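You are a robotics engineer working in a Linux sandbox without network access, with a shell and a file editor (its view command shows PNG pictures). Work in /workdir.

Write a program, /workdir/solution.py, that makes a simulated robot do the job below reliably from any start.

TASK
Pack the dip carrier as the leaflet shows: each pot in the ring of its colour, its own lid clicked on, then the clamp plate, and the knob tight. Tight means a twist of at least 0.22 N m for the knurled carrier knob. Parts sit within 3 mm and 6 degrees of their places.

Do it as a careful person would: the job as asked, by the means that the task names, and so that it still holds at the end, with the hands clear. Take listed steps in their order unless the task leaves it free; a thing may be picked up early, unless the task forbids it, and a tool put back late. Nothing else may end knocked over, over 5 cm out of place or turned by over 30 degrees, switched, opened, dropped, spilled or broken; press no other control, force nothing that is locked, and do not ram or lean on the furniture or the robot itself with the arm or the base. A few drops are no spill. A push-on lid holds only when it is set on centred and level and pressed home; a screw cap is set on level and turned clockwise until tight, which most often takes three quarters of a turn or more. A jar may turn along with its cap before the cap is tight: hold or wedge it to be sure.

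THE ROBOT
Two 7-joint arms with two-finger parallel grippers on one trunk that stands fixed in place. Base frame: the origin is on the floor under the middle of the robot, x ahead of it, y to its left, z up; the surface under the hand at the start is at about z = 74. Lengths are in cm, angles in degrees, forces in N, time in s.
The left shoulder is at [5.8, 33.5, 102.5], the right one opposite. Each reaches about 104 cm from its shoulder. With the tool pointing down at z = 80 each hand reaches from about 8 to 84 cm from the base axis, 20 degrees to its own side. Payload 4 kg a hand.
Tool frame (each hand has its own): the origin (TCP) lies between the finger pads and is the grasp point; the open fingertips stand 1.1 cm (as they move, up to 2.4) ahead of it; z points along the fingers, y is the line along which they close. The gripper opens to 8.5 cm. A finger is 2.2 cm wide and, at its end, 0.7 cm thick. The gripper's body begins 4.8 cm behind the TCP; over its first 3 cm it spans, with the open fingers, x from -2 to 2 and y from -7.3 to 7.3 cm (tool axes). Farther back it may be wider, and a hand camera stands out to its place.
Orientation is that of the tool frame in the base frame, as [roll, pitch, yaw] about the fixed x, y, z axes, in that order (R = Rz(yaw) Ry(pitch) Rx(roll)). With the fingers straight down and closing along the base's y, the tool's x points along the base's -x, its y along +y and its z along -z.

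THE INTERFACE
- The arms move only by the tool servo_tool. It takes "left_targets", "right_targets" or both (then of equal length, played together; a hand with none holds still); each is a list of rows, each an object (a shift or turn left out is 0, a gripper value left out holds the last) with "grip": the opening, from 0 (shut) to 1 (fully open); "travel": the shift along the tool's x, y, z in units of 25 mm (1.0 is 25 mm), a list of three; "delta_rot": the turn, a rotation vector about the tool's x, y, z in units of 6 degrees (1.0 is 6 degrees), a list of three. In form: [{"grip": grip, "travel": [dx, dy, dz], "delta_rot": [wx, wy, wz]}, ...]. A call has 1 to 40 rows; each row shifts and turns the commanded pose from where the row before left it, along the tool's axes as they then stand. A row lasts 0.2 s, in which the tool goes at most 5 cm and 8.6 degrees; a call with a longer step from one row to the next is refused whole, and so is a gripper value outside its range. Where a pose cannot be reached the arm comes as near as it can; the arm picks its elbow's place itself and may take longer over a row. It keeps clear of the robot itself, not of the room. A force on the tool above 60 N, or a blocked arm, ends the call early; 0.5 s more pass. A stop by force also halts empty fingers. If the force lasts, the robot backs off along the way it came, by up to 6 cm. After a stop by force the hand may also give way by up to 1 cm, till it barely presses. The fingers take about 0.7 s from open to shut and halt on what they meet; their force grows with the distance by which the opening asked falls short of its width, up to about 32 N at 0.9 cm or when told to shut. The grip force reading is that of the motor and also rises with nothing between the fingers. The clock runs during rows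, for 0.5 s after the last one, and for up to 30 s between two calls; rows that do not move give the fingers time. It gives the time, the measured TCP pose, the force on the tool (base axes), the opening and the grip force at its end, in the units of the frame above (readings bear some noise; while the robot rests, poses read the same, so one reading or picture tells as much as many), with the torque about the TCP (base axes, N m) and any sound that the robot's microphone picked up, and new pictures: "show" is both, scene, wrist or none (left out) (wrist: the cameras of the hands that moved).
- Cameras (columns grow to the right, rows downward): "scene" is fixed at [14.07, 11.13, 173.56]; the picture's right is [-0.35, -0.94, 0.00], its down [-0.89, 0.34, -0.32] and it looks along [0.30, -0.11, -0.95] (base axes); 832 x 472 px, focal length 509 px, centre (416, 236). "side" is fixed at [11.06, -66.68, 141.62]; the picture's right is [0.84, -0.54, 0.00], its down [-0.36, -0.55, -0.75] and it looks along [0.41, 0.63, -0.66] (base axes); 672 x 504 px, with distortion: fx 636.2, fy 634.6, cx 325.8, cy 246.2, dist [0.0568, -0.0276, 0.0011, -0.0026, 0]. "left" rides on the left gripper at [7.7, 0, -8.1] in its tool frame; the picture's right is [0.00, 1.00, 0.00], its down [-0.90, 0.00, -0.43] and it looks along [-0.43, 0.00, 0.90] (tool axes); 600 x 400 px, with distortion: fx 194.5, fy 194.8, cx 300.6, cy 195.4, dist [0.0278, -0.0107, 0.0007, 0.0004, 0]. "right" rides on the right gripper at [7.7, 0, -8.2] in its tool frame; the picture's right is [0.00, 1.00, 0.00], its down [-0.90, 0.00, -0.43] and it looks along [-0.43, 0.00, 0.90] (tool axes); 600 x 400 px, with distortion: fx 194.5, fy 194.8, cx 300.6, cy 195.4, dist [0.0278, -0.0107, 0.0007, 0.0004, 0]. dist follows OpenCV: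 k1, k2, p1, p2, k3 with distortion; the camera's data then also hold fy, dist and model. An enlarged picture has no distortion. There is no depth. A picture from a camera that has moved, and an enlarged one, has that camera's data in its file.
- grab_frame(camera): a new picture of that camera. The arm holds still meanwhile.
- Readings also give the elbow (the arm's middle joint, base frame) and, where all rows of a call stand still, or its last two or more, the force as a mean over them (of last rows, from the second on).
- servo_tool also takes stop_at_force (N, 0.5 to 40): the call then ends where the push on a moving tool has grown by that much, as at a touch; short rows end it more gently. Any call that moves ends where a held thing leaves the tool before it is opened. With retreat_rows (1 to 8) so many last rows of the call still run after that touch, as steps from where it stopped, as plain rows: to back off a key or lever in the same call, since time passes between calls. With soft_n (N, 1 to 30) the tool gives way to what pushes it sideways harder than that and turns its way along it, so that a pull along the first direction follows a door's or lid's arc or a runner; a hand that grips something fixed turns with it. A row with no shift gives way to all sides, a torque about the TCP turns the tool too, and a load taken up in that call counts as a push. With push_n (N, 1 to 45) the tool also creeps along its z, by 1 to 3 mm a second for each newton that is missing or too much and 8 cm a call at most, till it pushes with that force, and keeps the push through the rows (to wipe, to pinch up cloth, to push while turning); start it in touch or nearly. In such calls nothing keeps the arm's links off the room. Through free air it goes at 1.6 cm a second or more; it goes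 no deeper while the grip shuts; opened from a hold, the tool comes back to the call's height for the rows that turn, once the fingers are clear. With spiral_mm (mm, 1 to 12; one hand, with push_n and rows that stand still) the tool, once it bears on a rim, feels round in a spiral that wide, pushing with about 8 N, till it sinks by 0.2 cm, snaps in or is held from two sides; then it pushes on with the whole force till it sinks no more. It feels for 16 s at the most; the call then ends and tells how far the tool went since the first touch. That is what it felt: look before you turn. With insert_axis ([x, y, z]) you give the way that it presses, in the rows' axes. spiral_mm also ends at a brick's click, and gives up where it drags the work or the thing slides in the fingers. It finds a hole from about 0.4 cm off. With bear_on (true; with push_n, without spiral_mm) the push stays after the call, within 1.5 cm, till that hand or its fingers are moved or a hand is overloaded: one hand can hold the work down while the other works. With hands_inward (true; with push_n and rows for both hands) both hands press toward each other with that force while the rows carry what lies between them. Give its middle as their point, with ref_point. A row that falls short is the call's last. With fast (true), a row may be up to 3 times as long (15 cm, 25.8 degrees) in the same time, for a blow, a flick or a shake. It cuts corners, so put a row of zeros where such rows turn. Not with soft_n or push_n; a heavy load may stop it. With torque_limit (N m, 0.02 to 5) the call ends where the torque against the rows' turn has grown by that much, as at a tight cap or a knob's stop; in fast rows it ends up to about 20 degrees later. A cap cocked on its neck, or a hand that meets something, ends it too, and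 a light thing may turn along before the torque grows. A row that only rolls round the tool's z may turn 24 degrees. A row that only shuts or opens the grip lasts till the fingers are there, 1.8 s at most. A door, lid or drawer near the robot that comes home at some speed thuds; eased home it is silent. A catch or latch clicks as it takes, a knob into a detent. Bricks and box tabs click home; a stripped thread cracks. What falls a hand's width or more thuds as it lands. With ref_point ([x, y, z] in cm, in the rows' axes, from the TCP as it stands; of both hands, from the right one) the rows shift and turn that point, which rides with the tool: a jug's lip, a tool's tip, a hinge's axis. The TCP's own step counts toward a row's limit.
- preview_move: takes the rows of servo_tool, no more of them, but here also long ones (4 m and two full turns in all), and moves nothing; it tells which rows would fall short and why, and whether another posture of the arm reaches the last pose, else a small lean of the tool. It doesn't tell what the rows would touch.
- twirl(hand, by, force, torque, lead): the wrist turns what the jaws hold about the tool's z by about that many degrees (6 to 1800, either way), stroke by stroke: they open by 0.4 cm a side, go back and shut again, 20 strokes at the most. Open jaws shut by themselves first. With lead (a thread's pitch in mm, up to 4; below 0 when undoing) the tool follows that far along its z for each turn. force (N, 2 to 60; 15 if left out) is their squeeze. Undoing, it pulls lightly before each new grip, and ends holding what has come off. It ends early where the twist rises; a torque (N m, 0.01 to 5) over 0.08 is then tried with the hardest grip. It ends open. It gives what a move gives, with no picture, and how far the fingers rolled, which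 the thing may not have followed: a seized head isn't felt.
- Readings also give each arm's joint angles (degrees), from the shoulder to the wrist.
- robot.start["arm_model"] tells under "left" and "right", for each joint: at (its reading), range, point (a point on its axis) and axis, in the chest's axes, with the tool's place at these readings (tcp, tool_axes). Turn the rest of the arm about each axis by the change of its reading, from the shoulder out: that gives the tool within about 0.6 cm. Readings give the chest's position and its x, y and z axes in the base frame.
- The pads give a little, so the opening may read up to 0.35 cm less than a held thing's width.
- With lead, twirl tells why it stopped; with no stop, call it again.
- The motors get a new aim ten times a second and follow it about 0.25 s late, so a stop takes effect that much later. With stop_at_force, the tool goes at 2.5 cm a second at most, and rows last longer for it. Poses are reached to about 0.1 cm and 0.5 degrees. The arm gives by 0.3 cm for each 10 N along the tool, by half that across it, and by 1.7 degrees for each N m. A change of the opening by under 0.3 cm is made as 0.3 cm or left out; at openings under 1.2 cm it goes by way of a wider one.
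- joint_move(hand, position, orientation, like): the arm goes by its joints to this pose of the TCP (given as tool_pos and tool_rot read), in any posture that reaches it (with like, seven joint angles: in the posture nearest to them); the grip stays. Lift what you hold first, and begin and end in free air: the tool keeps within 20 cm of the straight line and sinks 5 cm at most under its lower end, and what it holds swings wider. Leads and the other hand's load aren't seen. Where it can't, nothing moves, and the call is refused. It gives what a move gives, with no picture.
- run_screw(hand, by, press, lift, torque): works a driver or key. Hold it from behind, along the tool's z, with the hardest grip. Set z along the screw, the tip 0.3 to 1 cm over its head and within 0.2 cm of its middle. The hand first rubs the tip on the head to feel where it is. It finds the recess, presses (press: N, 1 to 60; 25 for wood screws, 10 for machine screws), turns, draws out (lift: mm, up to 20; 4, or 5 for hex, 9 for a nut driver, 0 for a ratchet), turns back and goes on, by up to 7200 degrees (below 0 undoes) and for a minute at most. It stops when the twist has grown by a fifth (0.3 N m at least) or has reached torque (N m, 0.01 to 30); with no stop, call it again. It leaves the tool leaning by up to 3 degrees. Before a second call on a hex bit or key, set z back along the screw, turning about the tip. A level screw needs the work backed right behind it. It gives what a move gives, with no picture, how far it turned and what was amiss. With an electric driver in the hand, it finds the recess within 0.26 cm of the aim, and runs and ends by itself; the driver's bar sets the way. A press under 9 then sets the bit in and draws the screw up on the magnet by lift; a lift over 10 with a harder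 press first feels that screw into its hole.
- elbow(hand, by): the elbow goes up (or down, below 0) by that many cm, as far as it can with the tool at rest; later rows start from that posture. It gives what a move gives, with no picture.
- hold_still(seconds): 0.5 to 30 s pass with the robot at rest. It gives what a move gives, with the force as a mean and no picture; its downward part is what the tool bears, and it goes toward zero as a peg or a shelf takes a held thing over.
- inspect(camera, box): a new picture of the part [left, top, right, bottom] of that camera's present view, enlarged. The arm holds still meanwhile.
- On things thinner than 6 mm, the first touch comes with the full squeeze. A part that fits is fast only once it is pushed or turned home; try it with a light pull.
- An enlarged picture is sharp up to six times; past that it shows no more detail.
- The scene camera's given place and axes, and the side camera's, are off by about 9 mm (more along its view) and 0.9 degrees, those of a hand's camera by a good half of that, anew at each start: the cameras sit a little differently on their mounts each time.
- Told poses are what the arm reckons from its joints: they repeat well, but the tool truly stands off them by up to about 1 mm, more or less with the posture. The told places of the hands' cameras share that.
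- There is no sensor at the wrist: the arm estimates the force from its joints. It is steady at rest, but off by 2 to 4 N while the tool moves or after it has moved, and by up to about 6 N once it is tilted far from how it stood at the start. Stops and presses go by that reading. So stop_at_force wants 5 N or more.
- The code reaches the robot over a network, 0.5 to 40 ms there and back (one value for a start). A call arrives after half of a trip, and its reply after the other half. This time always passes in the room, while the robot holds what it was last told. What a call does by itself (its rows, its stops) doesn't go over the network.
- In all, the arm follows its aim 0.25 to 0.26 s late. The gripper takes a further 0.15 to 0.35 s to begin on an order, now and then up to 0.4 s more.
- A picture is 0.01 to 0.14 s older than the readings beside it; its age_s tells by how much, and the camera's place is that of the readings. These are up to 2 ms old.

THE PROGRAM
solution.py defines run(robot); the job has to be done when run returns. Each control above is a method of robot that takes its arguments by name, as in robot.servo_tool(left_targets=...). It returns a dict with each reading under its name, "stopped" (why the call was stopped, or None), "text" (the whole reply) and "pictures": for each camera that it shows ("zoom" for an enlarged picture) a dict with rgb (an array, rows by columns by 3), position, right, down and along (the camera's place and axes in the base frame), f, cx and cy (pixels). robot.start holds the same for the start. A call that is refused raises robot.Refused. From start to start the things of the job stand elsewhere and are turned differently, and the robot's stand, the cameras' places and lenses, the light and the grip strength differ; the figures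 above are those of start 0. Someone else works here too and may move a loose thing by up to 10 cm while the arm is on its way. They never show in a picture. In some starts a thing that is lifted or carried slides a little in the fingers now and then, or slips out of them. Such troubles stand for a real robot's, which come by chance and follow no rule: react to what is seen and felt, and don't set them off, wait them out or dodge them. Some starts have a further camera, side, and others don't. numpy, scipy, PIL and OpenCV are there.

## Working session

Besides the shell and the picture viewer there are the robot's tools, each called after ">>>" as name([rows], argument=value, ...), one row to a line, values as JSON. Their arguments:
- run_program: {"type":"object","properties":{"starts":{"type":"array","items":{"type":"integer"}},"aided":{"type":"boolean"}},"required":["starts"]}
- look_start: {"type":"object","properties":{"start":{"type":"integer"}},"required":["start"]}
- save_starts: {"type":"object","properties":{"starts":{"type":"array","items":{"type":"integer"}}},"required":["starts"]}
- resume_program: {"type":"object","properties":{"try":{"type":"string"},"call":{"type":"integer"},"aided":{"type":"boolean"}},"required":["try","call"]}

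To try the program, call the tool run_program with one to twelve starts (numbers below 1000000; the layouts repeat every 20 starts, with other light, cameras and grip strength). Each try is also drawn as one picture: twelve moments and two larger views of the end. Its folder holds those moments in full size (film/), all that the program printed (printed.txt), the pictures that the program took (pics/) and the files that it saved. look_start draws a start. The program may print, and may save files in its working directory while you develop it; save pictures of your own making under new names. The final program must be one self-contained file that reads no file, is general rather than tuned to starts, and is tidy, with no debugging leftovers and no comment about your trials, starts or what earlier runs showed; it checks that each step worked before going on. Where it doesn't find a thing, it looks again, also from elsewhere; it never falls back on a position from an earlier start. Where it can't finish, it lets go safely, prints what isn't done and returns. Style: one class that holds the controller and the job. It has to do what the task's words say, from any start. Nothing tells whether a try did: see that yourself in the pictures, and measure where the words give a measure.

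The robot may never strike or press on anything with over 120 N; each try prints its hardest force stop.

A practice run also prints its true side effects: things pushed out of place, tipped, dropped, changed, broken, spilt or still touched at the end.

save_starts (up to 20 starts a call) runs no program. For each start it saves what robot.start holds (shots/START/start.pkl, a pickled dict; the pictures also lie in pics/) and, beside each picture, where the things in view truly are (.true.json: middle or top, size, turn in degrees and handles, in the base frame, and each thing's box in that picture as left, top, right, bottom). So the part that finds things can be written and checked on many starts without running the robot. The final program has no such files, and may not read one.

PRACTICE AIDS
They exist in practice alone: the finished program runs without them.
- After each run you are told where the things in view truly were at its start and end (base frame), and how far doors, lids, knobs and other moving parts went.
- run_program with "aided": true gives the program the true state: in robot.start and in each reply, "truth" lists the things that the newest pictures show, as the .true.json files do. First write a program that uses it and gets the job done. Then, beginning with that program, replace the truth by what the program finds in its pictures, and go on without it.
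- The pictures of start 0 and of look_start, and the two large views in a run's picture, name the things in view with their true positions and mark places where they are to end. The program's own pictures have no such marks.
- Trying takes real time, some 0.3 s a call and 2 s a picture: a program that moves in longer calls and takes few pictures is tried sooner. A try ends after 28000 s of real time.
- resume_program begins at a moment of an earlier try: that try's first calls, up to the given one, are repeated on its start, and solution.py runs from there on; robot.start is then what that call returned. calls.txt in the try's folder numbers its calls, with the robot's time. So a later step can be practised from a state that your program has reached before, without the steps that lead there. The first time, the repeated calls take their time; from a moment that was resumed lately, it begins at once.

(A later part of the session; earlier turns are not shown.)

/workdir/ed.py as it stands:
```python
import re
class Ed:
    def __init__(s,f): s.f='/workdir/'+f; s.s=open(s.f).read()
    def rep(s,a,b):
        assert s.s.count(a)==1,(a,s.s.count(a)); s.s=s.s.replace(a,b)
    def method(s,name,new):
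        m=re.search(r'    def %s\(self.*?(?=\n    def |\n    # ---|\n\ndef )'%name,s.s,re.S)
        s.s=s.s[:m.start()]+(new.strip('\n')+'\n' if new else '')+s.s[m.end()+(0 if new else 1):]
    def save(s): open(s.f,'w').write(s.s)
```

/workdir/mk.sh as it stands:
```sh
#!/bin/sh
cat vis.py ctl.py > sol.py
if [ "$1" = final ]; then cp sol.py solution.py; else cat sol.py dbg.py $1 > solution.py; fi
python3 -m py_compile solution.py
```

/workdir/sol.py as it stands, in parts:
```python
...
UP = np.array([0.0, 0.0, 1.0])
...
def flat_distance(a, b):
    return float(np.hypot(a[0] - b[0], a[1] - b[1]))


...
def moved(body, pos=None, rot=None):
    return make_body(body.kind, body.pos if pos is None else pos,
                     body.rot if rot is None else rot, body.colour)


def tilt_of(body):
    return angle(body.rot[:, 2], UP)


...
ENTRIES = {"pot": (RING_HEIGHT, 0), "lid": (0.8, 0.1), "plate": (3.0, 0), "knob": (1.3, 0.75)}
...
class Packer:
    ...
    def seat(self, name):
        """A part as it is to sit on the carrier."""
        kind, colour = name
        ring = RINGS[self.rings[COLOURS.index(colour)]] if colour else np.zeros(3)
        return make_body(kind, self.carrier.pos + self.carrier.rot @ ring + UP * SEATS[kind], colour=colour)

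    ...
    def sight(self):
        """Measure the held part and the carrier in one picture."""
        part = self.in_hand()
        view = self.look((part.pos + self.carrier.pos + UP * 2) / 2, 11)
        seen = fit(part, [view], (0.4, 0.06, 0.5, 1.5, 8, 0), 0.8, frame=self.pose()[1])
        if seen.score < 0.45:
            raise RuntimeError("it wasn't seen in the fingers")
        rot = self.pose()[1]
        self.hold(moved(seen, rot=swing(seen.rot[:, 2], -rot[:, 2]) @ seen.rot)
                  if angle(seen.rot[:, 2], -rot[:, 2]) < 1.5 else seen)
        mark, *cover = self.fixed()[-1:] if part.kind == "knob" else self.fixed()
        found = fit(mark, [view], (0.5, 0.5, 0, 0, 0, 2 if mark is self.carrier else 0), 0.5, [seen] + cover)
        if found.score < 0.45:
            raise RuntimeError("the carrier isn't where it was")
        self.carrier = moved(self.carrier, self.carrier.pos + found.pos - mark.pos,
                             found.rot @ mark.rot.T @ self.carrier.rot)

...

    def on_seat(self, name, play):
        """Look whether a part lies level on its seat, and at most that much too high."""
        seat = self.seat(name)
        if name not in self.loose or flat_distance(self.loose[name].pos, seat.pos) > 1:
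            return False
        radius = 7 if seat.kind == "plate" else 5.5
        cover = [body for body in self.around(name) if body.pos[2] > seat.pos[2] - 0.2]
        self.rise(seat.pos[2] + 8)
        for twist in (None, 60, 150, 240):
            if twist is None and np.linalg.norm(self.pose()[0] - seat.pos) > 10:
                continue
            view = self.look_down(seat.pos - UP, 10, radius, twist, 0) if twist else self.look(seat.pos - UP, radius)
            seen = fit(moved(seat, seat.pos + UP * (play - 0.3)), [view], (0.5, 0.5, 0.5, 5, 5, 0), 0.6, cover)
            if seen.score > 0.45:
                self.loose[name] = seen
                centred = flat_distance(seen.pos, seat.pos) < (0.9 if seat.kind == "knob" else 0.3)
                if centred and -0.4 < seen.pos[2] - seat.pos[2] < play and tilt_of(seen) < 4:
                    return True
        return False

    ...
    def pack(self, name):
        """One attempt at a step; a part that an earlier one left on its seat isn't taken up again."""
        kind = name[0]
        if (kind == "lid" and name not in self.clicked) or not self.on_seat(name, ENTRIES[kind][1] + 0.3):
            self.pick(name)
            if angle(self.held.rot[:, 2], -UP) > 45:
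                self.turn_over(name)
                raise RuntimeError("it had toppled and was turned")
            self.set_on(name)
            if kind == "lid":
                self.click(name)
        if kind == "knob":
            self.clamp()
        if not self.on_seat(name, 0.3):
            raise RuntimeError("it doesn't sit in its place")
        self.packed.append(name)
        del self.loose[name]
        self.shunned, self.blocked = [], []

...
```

```bash
cd /workdir && cat > e44.py <<'E'
from ed import Ed
e=Ed('ctl.py')
e.rep('''    def on_seat(self, name, play):
        """Look whether a part lies level on its seat, and at most that much too high."""''','''    def on_seat(self, name, over=0.0):
        """Look whether a part lies level on its seat, or up to that much over it, as well as a picture can tell."""''')
e.rep('''moved(seat, seat.pos + UP * (play - 0.3))''','''moved(seat, seat.pos + UP * over)''')
e.rep('''            if seen.score > 0.45:
                self.loose[name] = seen
                centred = flat_distance(seen.pos, seat.pos) < (0.9 if seat.kind == "knob" else 0.3)
                if centred and -0.4 < seen.pos[2] - seat.pos[2] < play and tilt_of(seen) < 4:''','''            if seen.score > 0.55:
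                self.loose[name] = seen
                centred = flat_distance(seen.pos, seat.pos) < (0.9 if seat.kind == "knob" else 0.4)
                if centred and -0.45 < seen.pos[2] - seat.pos[2] < over + 0.45 and tilt_of(seen) < 4:''')
e.rep('''self.on_seat(name, ENTRIES[kind][1] + 0.3)''','''self.on_seat(name, ENTRIES[kind][1])''')
e.rep('''self.on_seat(name, 0.3)''','''self.on_seat(name)''')
e.rep('''        if found.score < 0.45:''','''        if found.score < 0.39:''')
e.save()
E
python3 e44.py && cat stress.py && ./mk.sh stress.py && awk 'length>120' sol.py | wc -l
```

```text
class Done(Exception): pass
RNG = np.random.default_rng(); PENDING = {}; HIST = []
_play = Packer.play
def play(self, rows, **options):
    name = self.held and (self.held.kind, self.held.colour)
    if name in PENDING and not options and 'grip' not in rows[0] and len(rows) < 40:
        moving = [r for r in rows if r is not STILL]
        if PENDING[name] < len(moving):
            k = PENDING.pop(name); rows = [dict(r) for r in rows[:k + 4]]
            rows[k]['grip'] = (GRIPS[name[0]][0] + 0.7) / FULL_OPENING
            self.call('servo_tool', **{self.hand + '_targets': rows + [STILL]}); self.aims.clear()
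            log('DROP', name, self.pose()[0], 'from carrier', (self.pose()[0] - self.carrier.pos))
            _play(self, [{'grip': 0.0}])
            if abs(self.width() - GRIPS[name[0]][0]) < 0.5: return None
            raise RuntimeError('DROP')
        PENDING[name] -= len(moving)
    return _play(self, rows, **options)
Packer.play = play
def clamp(self): raise Done
Packer.clamp = clamp
_attempt = Packer.attempt
def attempt(self, what, *actions):
    import io, contextlib
    out = io.StringIO()
    with contextlib.redirect_stdout(out): r = _attempt(self, what, *actions)
    if not r: HIST.append(out.getvalue().strip().replace('it had toppled and was ', '')[:50])
    return r
Packer.attempt = attempt
def MAIN(p):
    RNG = np.random.default_rng(int(1000 * p.state['left_tool_pos'][0] + 200000))
    for name in STEPS:
        if name[0] in KINDS: PENDING[name] = int(RNG.integers(6, 22))
    try: p.run()
    except Done: print('DONE')
    print('; '.join(HIST).replace(' pot: ', 'P ').replace(' lid: ', 'L '))
KINDS = ('pot', 'lid', 'plate', 'knob')
0
```

```bash
cd /workdir && grep -l -E "not done|Traceback|Error" runs/07[12]*/printed.txt; for f in runs/07[12]*/printed.txt; do echo $f $(grep -o "real [0-9]*" $f); done; nproc
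```

```text
runs/071_start900004/printed.txt
runs/071_start900008/printed.txt
runs/072_start900004/printed.txt
runs/072_start900007/printed.txt
runs/072_start900012/printed.txt
runs/071_start900000/printed.txt real 1844
runs/071_start900002/printed.txt real 1209
runs/071_start900004/printed.txt real 644
runs/071_start900006/printed.txt real 2502
runs/071_start900008/printed.txt real 2955
runs/071_start900011/printed.txt real 1581
runs/071_start900013/printed.txt real 1642
runs/071_start900015/printed.txt real 1686
runs/071_start900017/printed.txt real 2587
runs/071_start900019/printed.txt real 2052
runs/072_start900001/printed.txt real 1710
runs/072_start900003/printed.txt real 3367
runs/072_start900004/printed.txt real 1571
runs/072_start900005/printed.txt real 2542
runs/072_start900007/printed.txt real 1759
runs/072_start900009/printed.txt real 2257
runs/072_start900010/printed.txt real 1946
runs/072_start900012/printed.txt real 2351
runs/072_start900014/printed.txt real 2388
runs/072_start900016/printed.txt real 2474
2
```

>>> run_program(starts=[900004,900007,900008,900012,750006,750009,910001,910013])

```text
start 900004: the program ran to its end; ended at 1509 s after 883 calls; force stops 0; side effects: none; picture: runs/074_start900004/film.png
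truly, at the start (base frame, cm): slate dip carrier middle [52.8, 1.0, 78.5], turned -90.0 degrees; red dip pot middle [44.1, -17.9, 76.8], turned -94.0 degrees; yellow dip pot middle [50.9, 16.0, 76.8], turned -150.0 degrees; green dip pot middle [43.2, 21.1, 76.8], turned -57.0 degrees; blue dip pot middle [44.0, -30.8, 76.8], turned 11.0 degrees; white dip pot middle [41.1, 28.2, 76.8], turned 88.0 degrees; clamp plate middle [62.3, -18.2, 75.6], turned 90.0 degrees; red dip lid middle [58.9, 18.7, 75.3], turned 88.0 degrees; yellow dip lid middle [50.8, -16.7, 75.3], turned 90.0 degrees; green dip lid middle [59.1, 27.7, 75.3], turned 88.0 degrees; blue dip lid middle [50.0, 30.8, 75.3], turned 166.0 degrees; white dip lid middle [55.5, -35.9, 75.3], turned 73.0 degrees; knurled carrier knob middle [34.2, -25.3, 75.2], turned 156.0 degrees; dip pot board middle [52.1, 25.9, 74.4], turned -92.0 degrees; dip lid board middle [53.5, -23.7, 74.4], turned -90.0 degrees
truly, at the end (base frame, cm): slate dip carrier middle [52.8, 1.0, 78.5], turned -90.0 degrees; red dip pot middle [46.1, 1.0, 77.6], turned 169.0 degrees; yellow dip pot middle [50.7, -5.4, 77.6], turned 162.0 degrees; green dip pot middle [58.4, -3.0, 77.6], turned 107.0 degrees; blue dip pot middle [58.4, 5.0, 77.6], turned -38.0 degrees; white dip pot middle [50.8, 7.5, 77.6], turned -2.0 degrees; clamp plate middle [52.8, 1.0, 80.8], turned 159.0 degrees; red dip lid middle [46.1, 1.0, 79.4], turned 28.0 degrees; yellow dip lid middle [50.7, -5.4, 79.4], turned 101.0 degrees; green dip lid middle [58.4, -3.0, 79.4], turned 14.0 degrees; blue dip lid middle [58.4, 5.0, 79.4], turned 124.0 degrees; white dip lid middle [50.8, 7.5, 79.4], turned 74.0 degrees; knurled carrier knob middle [52.8, 1.0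, 83.6], turned -89.0 degrees; dip lid board middle [53.5, -23.7, 74.4], turned -90.0 degrees; dip pot board middle [52.1, 25.9, 74.4], turned -92.0 degrees; dip carrier leaflet middle [81.3, 2.5, 87.3], turned -89.0 degrees
DONE
yellowP DROP; redP DROP; greenP DROP; whiteP DROP; whiteP turned; blueP DROP; redL DROP; greenL DROP; blueL DROP; blueL it wasn't seen well enough to take it; whiteL DROP; plate: DROP; knob: DROP; knob: turned; knob: turned
twists pops 0 0 calls 883 pics 241 sim 1509.4 real 1991

start 900007: the program ran to its end; ended at 3650 s after 1134 calls; force stops 0; side effects: none; picture: runs/074_start900007/film.png
truly, at the start (base frame, cm): slate dip carrier middle [52.8, 1.0, 78.5], turned -90.0 degrees; red dip pot middle [40.0, -13.6, 76.8], turned -104.0 degrees; yellow dip pot middle [48.1, 16.2, 76.8], turned -177.0 degrees; green dip pot middle [40.9, 17.9, 76.8], turned 168.0 degrees; blue dip pot middle [58.0, -37.6, 76.6], turned -101.0 degrees; white dip pot middle [41.8, 28.0, 76.8], turned 90.0 degrees; clamp plate middle [61.6, -18.5, 75.6], turned 90.0 degrees; red dip lid middle [62.3, 16.8, 75.3], turned 67.0 degrees; yellow dip lid middle [50.0, -17.0, 75.3], turned 90.0 degrees; green dip lid middle [62.4, 25.7, 75.3], turned 52.0 degrees; blue dip lid middle [48.9, 27.7, 75.3], turned 165.0 degrees; white dip lid middle [45.4, -35.2, 75.3], turned 41.0 degrees; knurled carrier knob middle [60.8, -28.5, 76.0], turned 140.0 degrees; dip pot board middle [52.8, 26.0, 74.4], turned -90.0 degrees; dip lid board middle [52.8, -24.0, 74.4], turned -90.0 degrees; dip carrier leaflet middle [82.1, 3.1, 87.3], turned -94.0 degrees
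truly, at the end (base frame, cm): slate dip carrier middle [52.8, 1.0, 78.5], turned -90.0 degrees; red dip pot middle [17.8, 3.9, 6.9], turned 34.0 degrees; yellow dip pot middle [50.7, -5.5, 77.6], turned -175.0 degrees; green dip pot middle [58.2, -3.0, 77.6], turned 76.0 degrees; blue dip pot middle [58.3, 5.0, 77.6], turned -174.0 degrees; white dip pot middle [50.7, 7.5, 77.6], turned 93.0 degrees; clamp plate middle [61.6, -18.5, 75.6], turned 90.0 degrees; red dip lid middle [62.3, 16.8, 75.3], turned 67.0 degrees; yellow dip lid middle [50.0, -17.0, 75.3], turned 90.0 degrees; green dip lid middle [62.4, 25.7, 75.3], turned 52.0 degrees; blue dip lid middle [48.9, 27.7, 75.3], turned 165.0 degrees; white dip lid middle [45.4, -35.2, 75.3], turned 41.0 degrees; knurled carrier knob middle [65.0, -27.6, 76.0], turned 164.0 degrees; dip pot board middle [52.8, 26.0, 74.4], turned -90.0 degrees; dip lid board middle [52.8, -24.0, 74.4], turned -90.0 degrees
not done: red pot, white lid, blue lid, green lid, yellow lid, red lid, plate, knob
yellowP DROP; redP it slipped out of the fingers; redP DROP; greenP DROP; redP it wasn't found; whiteP DROP; blueP DROP; redP it wasn't found; redP it wasn't seen well enough to take it; redP it wasn't found; redP it wasn't found; redP it wasn't found
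twists pops 0 0 calls 1134 pics 436 sim 3649.7 real 7028

start 900008: the program ran to its end; ended at 2290 s after 1233 calls; force stops 0; side effects: none; picture: runs/074_start900008/film.png
truly, at the start (base frame, cm): slate dip carrier middle [42.0, 6.1, 78.5], turned -90.0 degrees; red dip pot middle [27.2, -9.3, 76.6], turned 125.0 degrees; yellow dip pot middle [42.7, 22.4, 76.8], turned -64.0 degrees; green dip pot middle [32.3, 23.5, 76.8], turned 90.0 degrees; blue dip pot middle [24.0, -26.6, 76.0], turned 96.0 degrees; white dip pot middle [32.3, 32.5, 76.8], turned 90.0 degrees; clamp plate middle [52.0, -13.7, 75.6], turned 89.0 degrees; red dip lid middle [51.7, 22.1, 75.3], turned -15.0 degrees; yellow dip lid middle [40.7, -10.2, 75.3], turned -104.0 degrees; green dip lid middle [50.6, 36.0, 75.3], turned -13.0 degrees; blue dip lid middle [41.3, 32.5, 75.3], turned 90.0 degrees; white dip lid middle [43.9, -26.9, 75.3], turned -154.0 degrees; knurled carrier knob middle [51.1, -29.6, 76.0], turned 124.0 degrees; dip pot board middle [43.3, 30.5, 74.4], turned -90.0 degrees; dip lid board middle [43.1, -19.1, 74.4], turned -91.0 degrees; dip carrier leaflet middle [71.7, -3.3, 87.3], turned -88.0 degrees
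truly, at the end (base frame, cm): slate dip carrier middle [47.1, 4.3, 78.5], turned -87.0 degrees; red dip pot middle [40.4, 4.0, 77.6], turned -167.0 degrees; yellow dip pot middle [45.3, -2.2, 77.6], turned -86.0 degrees; green dip pot middle [52.9, 0.7, 77.6], turned -154.0 degrees; blue dip pot middle [52.4, 8.6, 77.6], turned -33.0 degrees; white dip pot middle [44.7, 10.7, 77.6], turned 60.0 degrees; clamp plate middle [47.1, 4.4, 80.8], turned 149.0 degrees; red dip lid middle [40.4, 4.0, 79.4], turned 19.0 degrees; yellow dip lid middle [45.3, -2.2, 79.4], turned -80.0 degrees; green dip lid middle [52.9, 0.7, 79.4], turned -78.0 degrees; blue dip lid middle [52.4, 8.6, 79.4], turned -46.0 degrees; white dip lid middle [44.7, 10.7, 79.4], turned 1.0 degrees; knurled carrier knob middle [47.1, 4.3, 83.6], turned -176.0 degrees; dip carrier leaflet middle [71.9, -3.4, 87.3], turned -88.0 degrees; dip lid board middle [43.3, -19.1, 74.4], turned -91.0 degrees; dip pot board middle [43.4, 30.6, 74.4], turned -90.0 degrees
DONE
yellowP DROP; greenP DROP; redP DROP; redP turned; whiteP DROP; blueP DROP; yellowL DROP; redL DROP; redL it wasn't seen well enough to take it; blueL DROP; blueL turned; redL turned; whiteL DROP; greenL DROP; greenL it slipped out of the fingers; blueL turned; greenL turned; blueL turned; greenL turned; redL turned; redL turned; blueL turned; plate: DROP; knob: DROP
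twists pops 0 0 calls 1233 pics 331 sim 2290.0 real 2951

start 900012: the program ran to its end; ended at 1556 s after 857 calls; force stops 0; side effects: none; picture: runs/074_start900012/film.png
truly, at the start (base frame, cm): slate dip carrier middle [41.4, -3.9, 78.5], turned -88.0 degrees; red dip pot middle [29.6, -21.6, 76.8], turned 0.0 degrees; yellow dip pot middle [40.8, 14.0, 76.8], turned 90.0 degrees; green dip pot middle [32.2, 13.0, 76.8], turned -53.0 degrees; blue dip pot middle [38.9, -29.6, 76.8], turned -42.0 degrees; white dip pot middle [35.0, 25.8, 76.8], turned 8.0 degrees; clamp plate middle [51.6, -23.5, 75.6], turned 90.0 degrees; red dip lid middle [49.8, 14.0, 75.3], turned 90.0 degrees; yellow dip lid middle [41.0, -19.6, 75.3], turned 73.0 degrees; green dip lid middle [49.8, 23.0, 75.3], turned 90.0 degrees; blue dip lid middle [42.2, 22.0, 75.3], turned 7.0 degrees; white dip lid middle [49.1, -34.4, 75.3], turned 73.0 degrees; knurled carrier knob middle [28.1, -38.6, 76.0], turned -8.0 degrees; dip lid board middle [42.8, -29.0, 74.4], turned -90.0 degrees; dip carrier leaflet middle [70.9, -6.1, 87.3], turned -86.0 degrees; dip pot board middle [42.8, 21.0, 74.4], turned -90.0 degrees
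truly, at the end (base frame, cm): slate dip carrier middle [41.4, -3.9, 78.5], turned -88.0 degrees; red dip pot middle [34.7, -4.2, 77.6], turned -73.0 degrees; yellow dip pot middle [39.6, -10.4, 77.6], turned 21.0 degrees; green dip pot middle [47.1, -7.8, 77.6], turned 20.0 degrees; blue dip pot middle [46.8, 0.2, 77.6], turned -116.0 degrees; white dip pot middle [39.1, 2.5, 77.6], turned 35.0 degrees; clamp plate middle [41.4, -3.8, 80.8], turned 116.0 degrees; red dip lid middle [34.7, -4.2, 79.4], turned 44.0 degrees; yellow dip lid middle [39.6, -10.4, 79.4], turned 92.0 degrees; green dip lid middle [47.1, -7.8, 79.4], turned 112.0 degrees; blue dip lid middle [46.8, 0.2, 79.4], turned -45.0 degrees; white dip lid middle [39.1, 2.5, 79.4], turned 172.0 degrees; knurled carrier knob middle [41.4, -3.9, 83.6], turned 47.0 degrees; dip pot board middle [42.8, 21.0, 74.4], turned -90.0 degrees; dip lid board middle [42.8, -29.0, 74.4], turned -90.0 degrees; dip carrier leaflet middle [70.9, -6.1, 87.3], turned -86.0 degrees
DONE
yellowP DROP; greenP DROP; redP DROP; blueP DROP; whiteP DROP; redL DROP; redL turned; blueL DROP; greenL DROP; whiteL DROP; redL turned; plate: DROP; knob: DROP
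twists pops 0 0 calls 857 pics 227 sim 1555.6 real 2093

start 750006: the program ran to its end; ended at 3437 s after 1133 calls; force stops 0; side effects: dip green on the floor; picture: runs/074_start750006/film.png
truly, at the start (base frame, cm): slate dip carrier middle [45.9, -3.6, 78.5], turned -92.0 degrees; red dip pot middle [31.7, -20.0, 76.5], turned -78.0 degrees; yellow dip pot middle [45.6, 15.5, 76.8], turned 93.0 degrees; green dip pot middle [36.6, 15.1, 76.8], turned 93.0 degrees; blue dip pot middle [51.3, -33.0, 76.8], turned -178.0 degrees; white dip pot middle [36.2, 24.1, 76.8], turned 93.0 degrees; clamp plate middle [56.6, -23.5, 75.6], turned 90.0 degrees; red dip lid middle [54.6, 15.9, 75.3], turned 93.0 degrees; yellow dip lid middle [61.5, -34.3, 75.3], turned -89.0 degrees; green dip lid middle [54.2, 24.9, 75.3], turned 93.0 degrees; blue dip lid middle [43.2, 23.6, 75.3], turned -160.0 degrees; white dip lid middle [43.6, -34.7, 75.3], turned -86.0 degrees; knurled carrier knob middle [56.8, -40.4, 76.0], turned -1.0 degrees; dip lid board middle [47.8, -29.0, 74.4], turned -90.0 degrees; dip pot board middle [47.3, 22.6, 74.4], turned -87.0 degrees; dip carrier leaflet middle [76.8, 1.4, 87.3], turned -85.0 degrees
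truly, at the end (base frame, cm): slate dip carrier middle [45.9, -3.6, 78.5], turned -92.0 degrees; red dip pot middle [39.2, -3.4, 77.6], turned -43.0 degrees; yellow dip pot middle [43.6, -10.1, 77.6], turned -48.0 degrees; green dip pot middle [74.8, 68.8, 2.4], turned -41.0 degrees; blue dip pot middle [51.5, 0.1, 77.6], turned -104.0 degrees; white dip pot middle [43.9, 3.0, 77.6], turned -125.0 degrees; clamp plate middle [56.6, -23.5, 75.6], turned 90.0 degrees; red dip lid middle [54.6, 15.9, 75.3], turned 93.0 degrees; yellow dip lid middle [61.5, -34.3, 75.3], turned -89.0 degrees; green dip lid middle [54.2, 24.9, 75.3], turned 93.0 degrees; blue dip lid middle [43.2, 23.6, 75.3], turned -160.0 degrees; white dip lid middle [43.6, -34.7, 75.3], turned -86.0 degrees; knurled carrier knob middle [56.8, -40.4, 76.0], turned -1.0 degrees; dip lid board middle [47.8, -29.0, 74.4], turned -90.0 degrees; dip pot board middle [47.3, 22.6, 74.4], turned -87.0 degrees
not done: green pot, white lid, blue lid, green lid, yellow lid, red lid, plate, knob
yellowP DROP; yellowP turned; greenP DROP; greenP turned; redP DROP; whiteP DROP; whiteP turned; blueP DROP; greenP it wasn't found; greenP it wasn't found; greenP it wasn't found; greenP it wasn't found; greenP it wasn't found; greenP it wasn't found
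twists pops 0 0 calls 1133 pics 414 sim 3436.7 real 5708

start 750009: the program ran to its end; ended at 4982 s after 1490 calls; force stops 0; side effects: dip yellow is still touched; picture: runs/074_start750009/film.png
truly, at the start (base frame, cm): slate dip carrier middle [47.1, -4.0, 78.5], turned 0.0 degrees; red dip pot middle [28.0, -21.9, 76.8], turned -63.0 degrees; yellow dip pot middle [34.4, 18.5, 76.8], turned 76.0 degrees; green dip pot middle [32.0, 10.8, 76.8], turned -83.0 degrees; blue dip pot middle [48.4, -34.6, 76.8], turned -62.0 degrees; white dip pot middle [31.7, 26.3, 76.8], turned -171.0 degrees; clamp plate middle [51.6, -23.8, 75.6], turned 88.0 degrees; red dip lid middle [50.1, 14.8, 75.3], turned 92.0 degrees; yellow dip lid middle [40.1, -21.9, 75.3], turned 88.0 degrees; green dip lid middle [49.7, 23.8, 75.3], turned 92.0 degrees; blue dip lid middle [41.0, 26.4, 75.3], turned -71.0 degrees; white dip lid middle [25.8, -31.4, 75.0], turned 165.0 degrees; knurled carrier knob middle [42.0, -42.6, 75.5], turned -170.0 degrees; dip lid board middle [42.6, -29.0, 74.4], turned -92.0 degrees; dip pot board middle [42.8, 21.5, 74.4], turned -88.0 degrees; dip carrier leaflet middle [73.9, -2.6, 87.3], turned -81.0 degrees
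truly, at the end (base frame, cm): slate dip carrier middle [47.1, -4.0, 78.5], turned 0.0 degrees; red dip pot middle [47.2, -10.8, 77.6], turned -81.0 degrees; yellow dip pot middle [17.9, 8.4, 75.3], turned 0.0 degrees; green dip pot middle [51.0, 1.6, 77.6], turned -101.0 degrees; blue dip pot middle [43.1, 1.6, 77.6], turned -133.0 degrees; white dip pot middle [40.7, -6.2, 77.6], turned 134.0 degrees; clamp plate middle [51.6, -23.8, 75.6], turned 88.0 degrees; red dip lid middle [50.1, 14.8, 75.3], turned 92.0 degrees; yellow dip lid middle [40.1, -21.9, 75.3], turned 88.0 degrees; green dip lid middle [49.7, 23.8, 75.3], turned 92.0 degrees; blue dip lid middle [41.0, 26.4, 75.3], turned -71.0 degrees; white dip lid middle [25.8, -31.4, 75.0], turned 165.0 degrees; knurled carrier knob middle [42.1, -42.6, 75.5], turned -170.0 degrees; dip lid board middle [42.6, -29.0, 74.4], turned -92.0 degrees; dip pot board middle [42.8, 21.5, 74.4], turned -88.0 degrees; tea towel middle [71.7, 46.9, 76.2], its own corners [[73.0, 60.5, 74.1], [65.9, 46.3, 74.1], [79.4, 35.5, 74.1], [74.0, 43.9, 79.4]], 19% lying open
not done: yellow pot, white lid, blue lid, green lid, yellow lid, red lid, plate, knob
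greenP DROP; yellowP DROP; yellowP it wasn't found; redP DROP; blueP DROP; blueP turned; whiteP DROP; whiteP it slipped out of the fingers; yellowP it wasn't seen well enough to take it; yellowP it wasn't found; yellowP it wasn't found; yellowP it wasn't found; yellowP it wasn't seen well enough to take it; yellowP it wasn't found
twists pops 0 0 calls 1490 pics 572 sim 4982.1 real 9088

start 910001: the program ran to its end; ended at 1773 s after 946 calls; force stops 0; side effects: none; picture: runs/074_start910001/film.png
truly, at the start (base frame, cm): slate dip carrier middle [52.6, 1.1, 78.5], turned -91.0 degrees; red dip pot middle [37.0, -14.6, 76.6], turned -132.0 degrees; yellow dip pot middle [52.9, 19.0, 76.8], turned 86.0 degrees; green dip pot middle [41.8, 19.0, 76.8], turned 90.0 degrees; blue dip pot middle [60.8, -36.2, 76.8], turned 48.0 degrees; white dip pot middle [43.4, 28.2, 76.8], turned -46.0 degrees; clamp plate middle [61.6, -18.5, 75.6], turned 90.0 degrees; red dip lid middle [59.8, 19.0, 75.3], turned 90.0 degrees; yellow dip lid middle [50.0, -17.0, 75.3], turned 90.0 degrees; green dip lid middle [59.7, 31.7, 75.3], turned 8.0 degrees; blue dip lid middle [50.8, 28.0, 75.3], turned 90.0 degrees; white dip lid middle [39.1, -28.6, 75.3], turned 168.0 degrees; knurled carrier knob middle [47.3, -34.7, 76.0], turned 67.0 degrees; dip lid board middle [52.8, -24.0, 74.4], turned -90.0 degrees; dip pot board middle [52.8, 26.0, 74.4], turned -90.0 degrees
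truly, at the end (base frame, cm): slate dip carrier middle [52.6, 1.1, 78.5], turned -91.0 degrees; red dip pot middle [45.9, 1.3, 77.6], turned -131.0 degrees; yellow dip pot middle [50.3, -5.3, 77.6], turned 41.0 degrees; green dip pot middle [58.0, -3.0, 77.6], turned -94.0 degrees; blue dip pot middle [58.3, 4.8, 77.6], turned 5.0 degrees; white dip pot middle [50.8, 7.6, 77.6], turned -85.0 degrees; clamp plate middle [52.5, 1.0, 80.8], turned 163.0 degrees; red dip lid middle [45.9, 1.3, 79.4], turned 26.0 degrees; yellow dip lid middle [50.3, -5.3, 79.4], turned 102.0 degrees; green dip lid middle [58.0, -3.0, 79.4], turned 56.0 degrees; blue dip lid middle [58.3, 4.8, 79.4], turned 63.0 degrees; white dip lid middle [50.8, 7.6, 79.4], turned -62.0 degrees; knurled carrier knob middle [36.1, -68.1, 75.7], turned 53.0 degrees; dip pot board middle [52.8, 26.0, 74.4], turned -90.0 degrees; dip lid board middle [52.8, -24.0, 74.4], turned -90.0 degrees
not done: knob
yellowP DROP; greenP DROP; greenP turned; blueP DROP; redP DROP; redL DROP; blueL DROP; greenL DROP; whiteL DROP; plate: DROP; knob: DROP; knob: it wasn't seen well enough to take it; knob: the arm can't reach its place; knob: the arm can't reach its place; knob: the arm can't reach its place; knob: the arm can't reach its place; knob: the arm can't reach its place; knob: the arm can't reach its place
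twists pops 0 0 calls 946 pics 269 sim 1772.5 real 2531

start 910013: the program ran to its end; ended at 1356 s after 812 calls; force stops 0; side effects: none; picture: runs/074_start910013/film.png
truly, at the start (base frame, cm): slate dip carrier middle [43.0, 1.4, 78.5], turned -90.0 degrees; red dip pot middle [28.5, -17.0, 76.8], turned 15.0 degrees; yellow dip pot middle [40.5, 21.6, 76.8], turned 176.0 degrees; green dip pot middle [31.8, 19.0, 76.8], turned 90.0 degrees; blue dip pot middle [53.6, -37.4, 76.6], turned -158.0 degrees; white dip pot middle [31.0, 30.8, 76.8], turned 24.0 degrees; clamp plate middle [51.6, -18.5, 75.6], turned 90.0 degrees; red dip lid middle [49.1, 17.9, 75.3], turned 180.0 degrees; yellow dip lid middle [40.8, -16.0, 75.3], turned -163.0 degrees; green dip lid middle [52.1, 31.0, 75.3], turned -14.0 degrees; blue dip lid middle [40.0, 29.9, 75.3], turned 114.0 degrees; white dip lid middle [30.1, -35.5, 75.3], turned 34.0 degrees; knurled carrier knob middle [43.2, -34.8, 76.0], turned -15.0 degrees; dip pot board middle [42.8, 26.0, 74.4], turned -90.0 degrees; dip lid board middle [42.8, -24.0, 74.4], turned -90.0 degrees; dip carrier leaflet middle [74.6, -0.6, 87.3], turned -81.0 degrees
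truly, at the end (base frame, cm): slate dip carrier middle [43.0, 1.5, 78.5], turned -90.0 degrees; red dip pot middle [36.2, 1.6, 77.6], turned 30.0 degrees; yellow dip pot middle [41.0, -4.9, 77.6], turned -173.0 degrees; green dip pot middle [48.6, -2.5, 77.6], turned 31.0 degrees; blue dip pot middle [48.6, 5.3, 77.6], turned 142.0 degrees; white dip pot middle [41.0, 8.0, 77.6], turned 2.0 degrees; clamp plate middle [43.1, 1.5, 80.8], turned 148.0 degrees; red dip lid middle [36.2, 1.6, 79.4], turned 117.0 degrees; yellow dip lid middle [41.0, -4.9, 79.4], turned -156.0 degrees; green dip lid middle [48.6, -2.5, 79.4], turned 165.0 degrees; blue dip lid middle [48.6, 5.3, 79.4], turned 118.0 degrees; white dip lid middle [41.0, 8.0, 79.4], turned 111.0 degrees; knurled carrier knob middle [43.0, 1.5, 83.6], turned -170.0 degrees; dip pot board middle [42.8, 26.0, 74.4], turned -90.0 degrees; dip lid board middle [42.8, -24.0, 74.4], turned -90.0 degrees; dip carrier leaflet middle [74.6, -0.6, 87.3], turned -81.0 degrees
DONE
yellowP DROP; greenP DROP; redP DROP; blueP DROP; redL DROP; blueL DROP; greenL DROP; greenL turned; greenL turned; whiteL DROP; plate: DROP; knob: DROP; knob: turned
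twists pops 0 0 calls 812 pics 206 sim 1355.7 real 1901
```

```bash
cd /workdir && ./mk.sh final && cp solution.py final_v5.py && diff final_v4.py solution.py; grep -c -E "DBG|pickle|PENDING|open\(" solution.py; tail -3 solution.py
```

```text
1060c1060
<         if found.score < 0.45:
---
>         if found.score < 0.39:
1112,1113c1112,1113
<     def on_seat(self, name, play):
<         """Look whether a part lies level on its seat, and at most that much too high."""
---
>     def on_seat(self, name, over=0.0):
>         """Look whether a part lies level on its seat, or up to that much over it, as well as a picture can tell."""
1124,1125c1124,1125
<             seen = fit(moved(seat, seat.pos + UP * (play - 0.3)), [view], (0.5, 0.5, 0.5, 5, 5, 0), 0.6, cover)
<             if seen.score > 0.45:
---
>             seen = fit(moved(seat, seat.pos + UP * over), [view], (0.5, 0.5, 0.5, 5, 5, 0), 0.6, cover)
>             if seen.score > 0.55:
1127,1128c1127,1128
<                 centred = flat_distance(seen.pos, seat.pos) < (0.9 if seat.kind == "knob" else 0.3)
<                 if centred and -0.4 < seen.pos[2] - seat.pos[2] < play and tilt_of(seen) < 4:
---
>                 centred = flat_distance(seen.pos, seat.pos) < (0.9 if seat.kind == "knob" else 0.4)
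>                 if centred and -0.45 < seen.pos[2] - seat.pos[2] < over + 0.45 and tilt_of(seen) < 4:
1249c1249
<         if (kind == "lid" and name not in self.clicked) or not self.on_seat(name, ENTRIES[kind][1] + 0.3):
---
>         if (kind == "lid" and name not in self.clicked) or not self.on_seat(name, ENTRIES[kind][1]):
1259c1259
<         if not self.on_seat(name, 0.3):
---
>         if not self.on_seat(name):
0

def run(robot):
    Packer(robot).run()
```

>>> run_program(starts=[750003])

```text
start 750003: the program ran to its end; ended at 731 s after 400 calls; force stops 0; side effects: none; picture: runs/075_start750003/film.png
truly, at the start (base frame, cm): slate dip carrier middle [42.8, 1.0, 78.5], turned -90.0 degrees; red dip pot middle [28.9, -13.3, 76.8], turned 11.0 degrees; yellow dip pot middle [42.7, 15.4, 76.8], turned 85.0 degrees; green dip pot middle [31.8, 19.0, 76.8], turned 90.0 degrees; blue dip pot middle [32.8, -35.1, 76.8], turned 125.0 degrees; white dip pot middle [31.8, 26.1, 76.8], turned -61.0 degrees; clamp plate middle [51.6, -18.5, 75.6], turned 90.0 degrees; red dip lid middle [52.3, 18.3, 75.3], turned 57.0 degrees; yellow dip lid middle [40.0, -17.0, 75.3], turned 90.0 degrees; green dip lid middle [49.8, 28.0, 75.3], turned 90.0 degrees; blue dip lid middle [40.8, 28.0, 75.3], turned 90.0 degrees; white dip lid middle [24.0, -21.4, 74.5], turned -176.0 degrees; knurled carrier knob middle [53.1, -27.4, 76.0], turned 175.0 degrees; dip pot board middle [42.8, 26.0, 74.4], turned -90.0 degrees; dip lid board middle [42.8, -24.0, 74.4], turned -90.0 degrees; dip carrier leaflet middle [71.3, -2.8, 87.3], turned -85.0 degrees
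truly, at the end (base frame, cm): slate dip carrier middle [49.1, 2.1, 78.5], turned -89.0 degrees; red dip pot middle [42.4, 1.9, 77.6], turned 14.0 degrees; yellow dip pot middle [47.3, -4.3, 77.6], turned 69.0 degrees; green dip pot middle [54.8, -1.7, 77.6], turned 67.0 degrees; blue dip pot middle [54.6, 6.2, 77.6], turned 67.0 degrees; white dip pot middle [47.0, 8.6, 77.6], turned -76.0 degrees; clamp plate middle [49.1, 2.2, 80.7], turned 111.0 degrees; red dip lid middle [42.4, 1.9, 79.3], turned 33.0 degrees; yellow dip lid middle [47.3, -4.3, 79.3], turned 99.0 degrees; green dip lid middle [54.8, -1.7, 79.3], turned 62.0 degrees; blue dip lid middle [54.6, 6.2, 79.3], turned 70.0 degrees; white dip lid middle [47.0, 8.5, 79.4], turned -98.0 degrees; knurled carrier knob middle [49.2, 2.1, 82.8], turned 103.0 degrees; dip pot board middle [42.8, 26.0, 74.4], turned -90.0 degrees; dip lid board middle [42.8, -24.0, 74.4], turned -90.0 degrees; tea towel middle [71.7, 51.9, 76.2], its own corners [[73.0, 65.5, 74.1], [65.9, 51.3, 74.1], [79.4, 40.5, 74.1], [73.9, 48.9, 79.4]], 19% lying open
the carrier is packed
```

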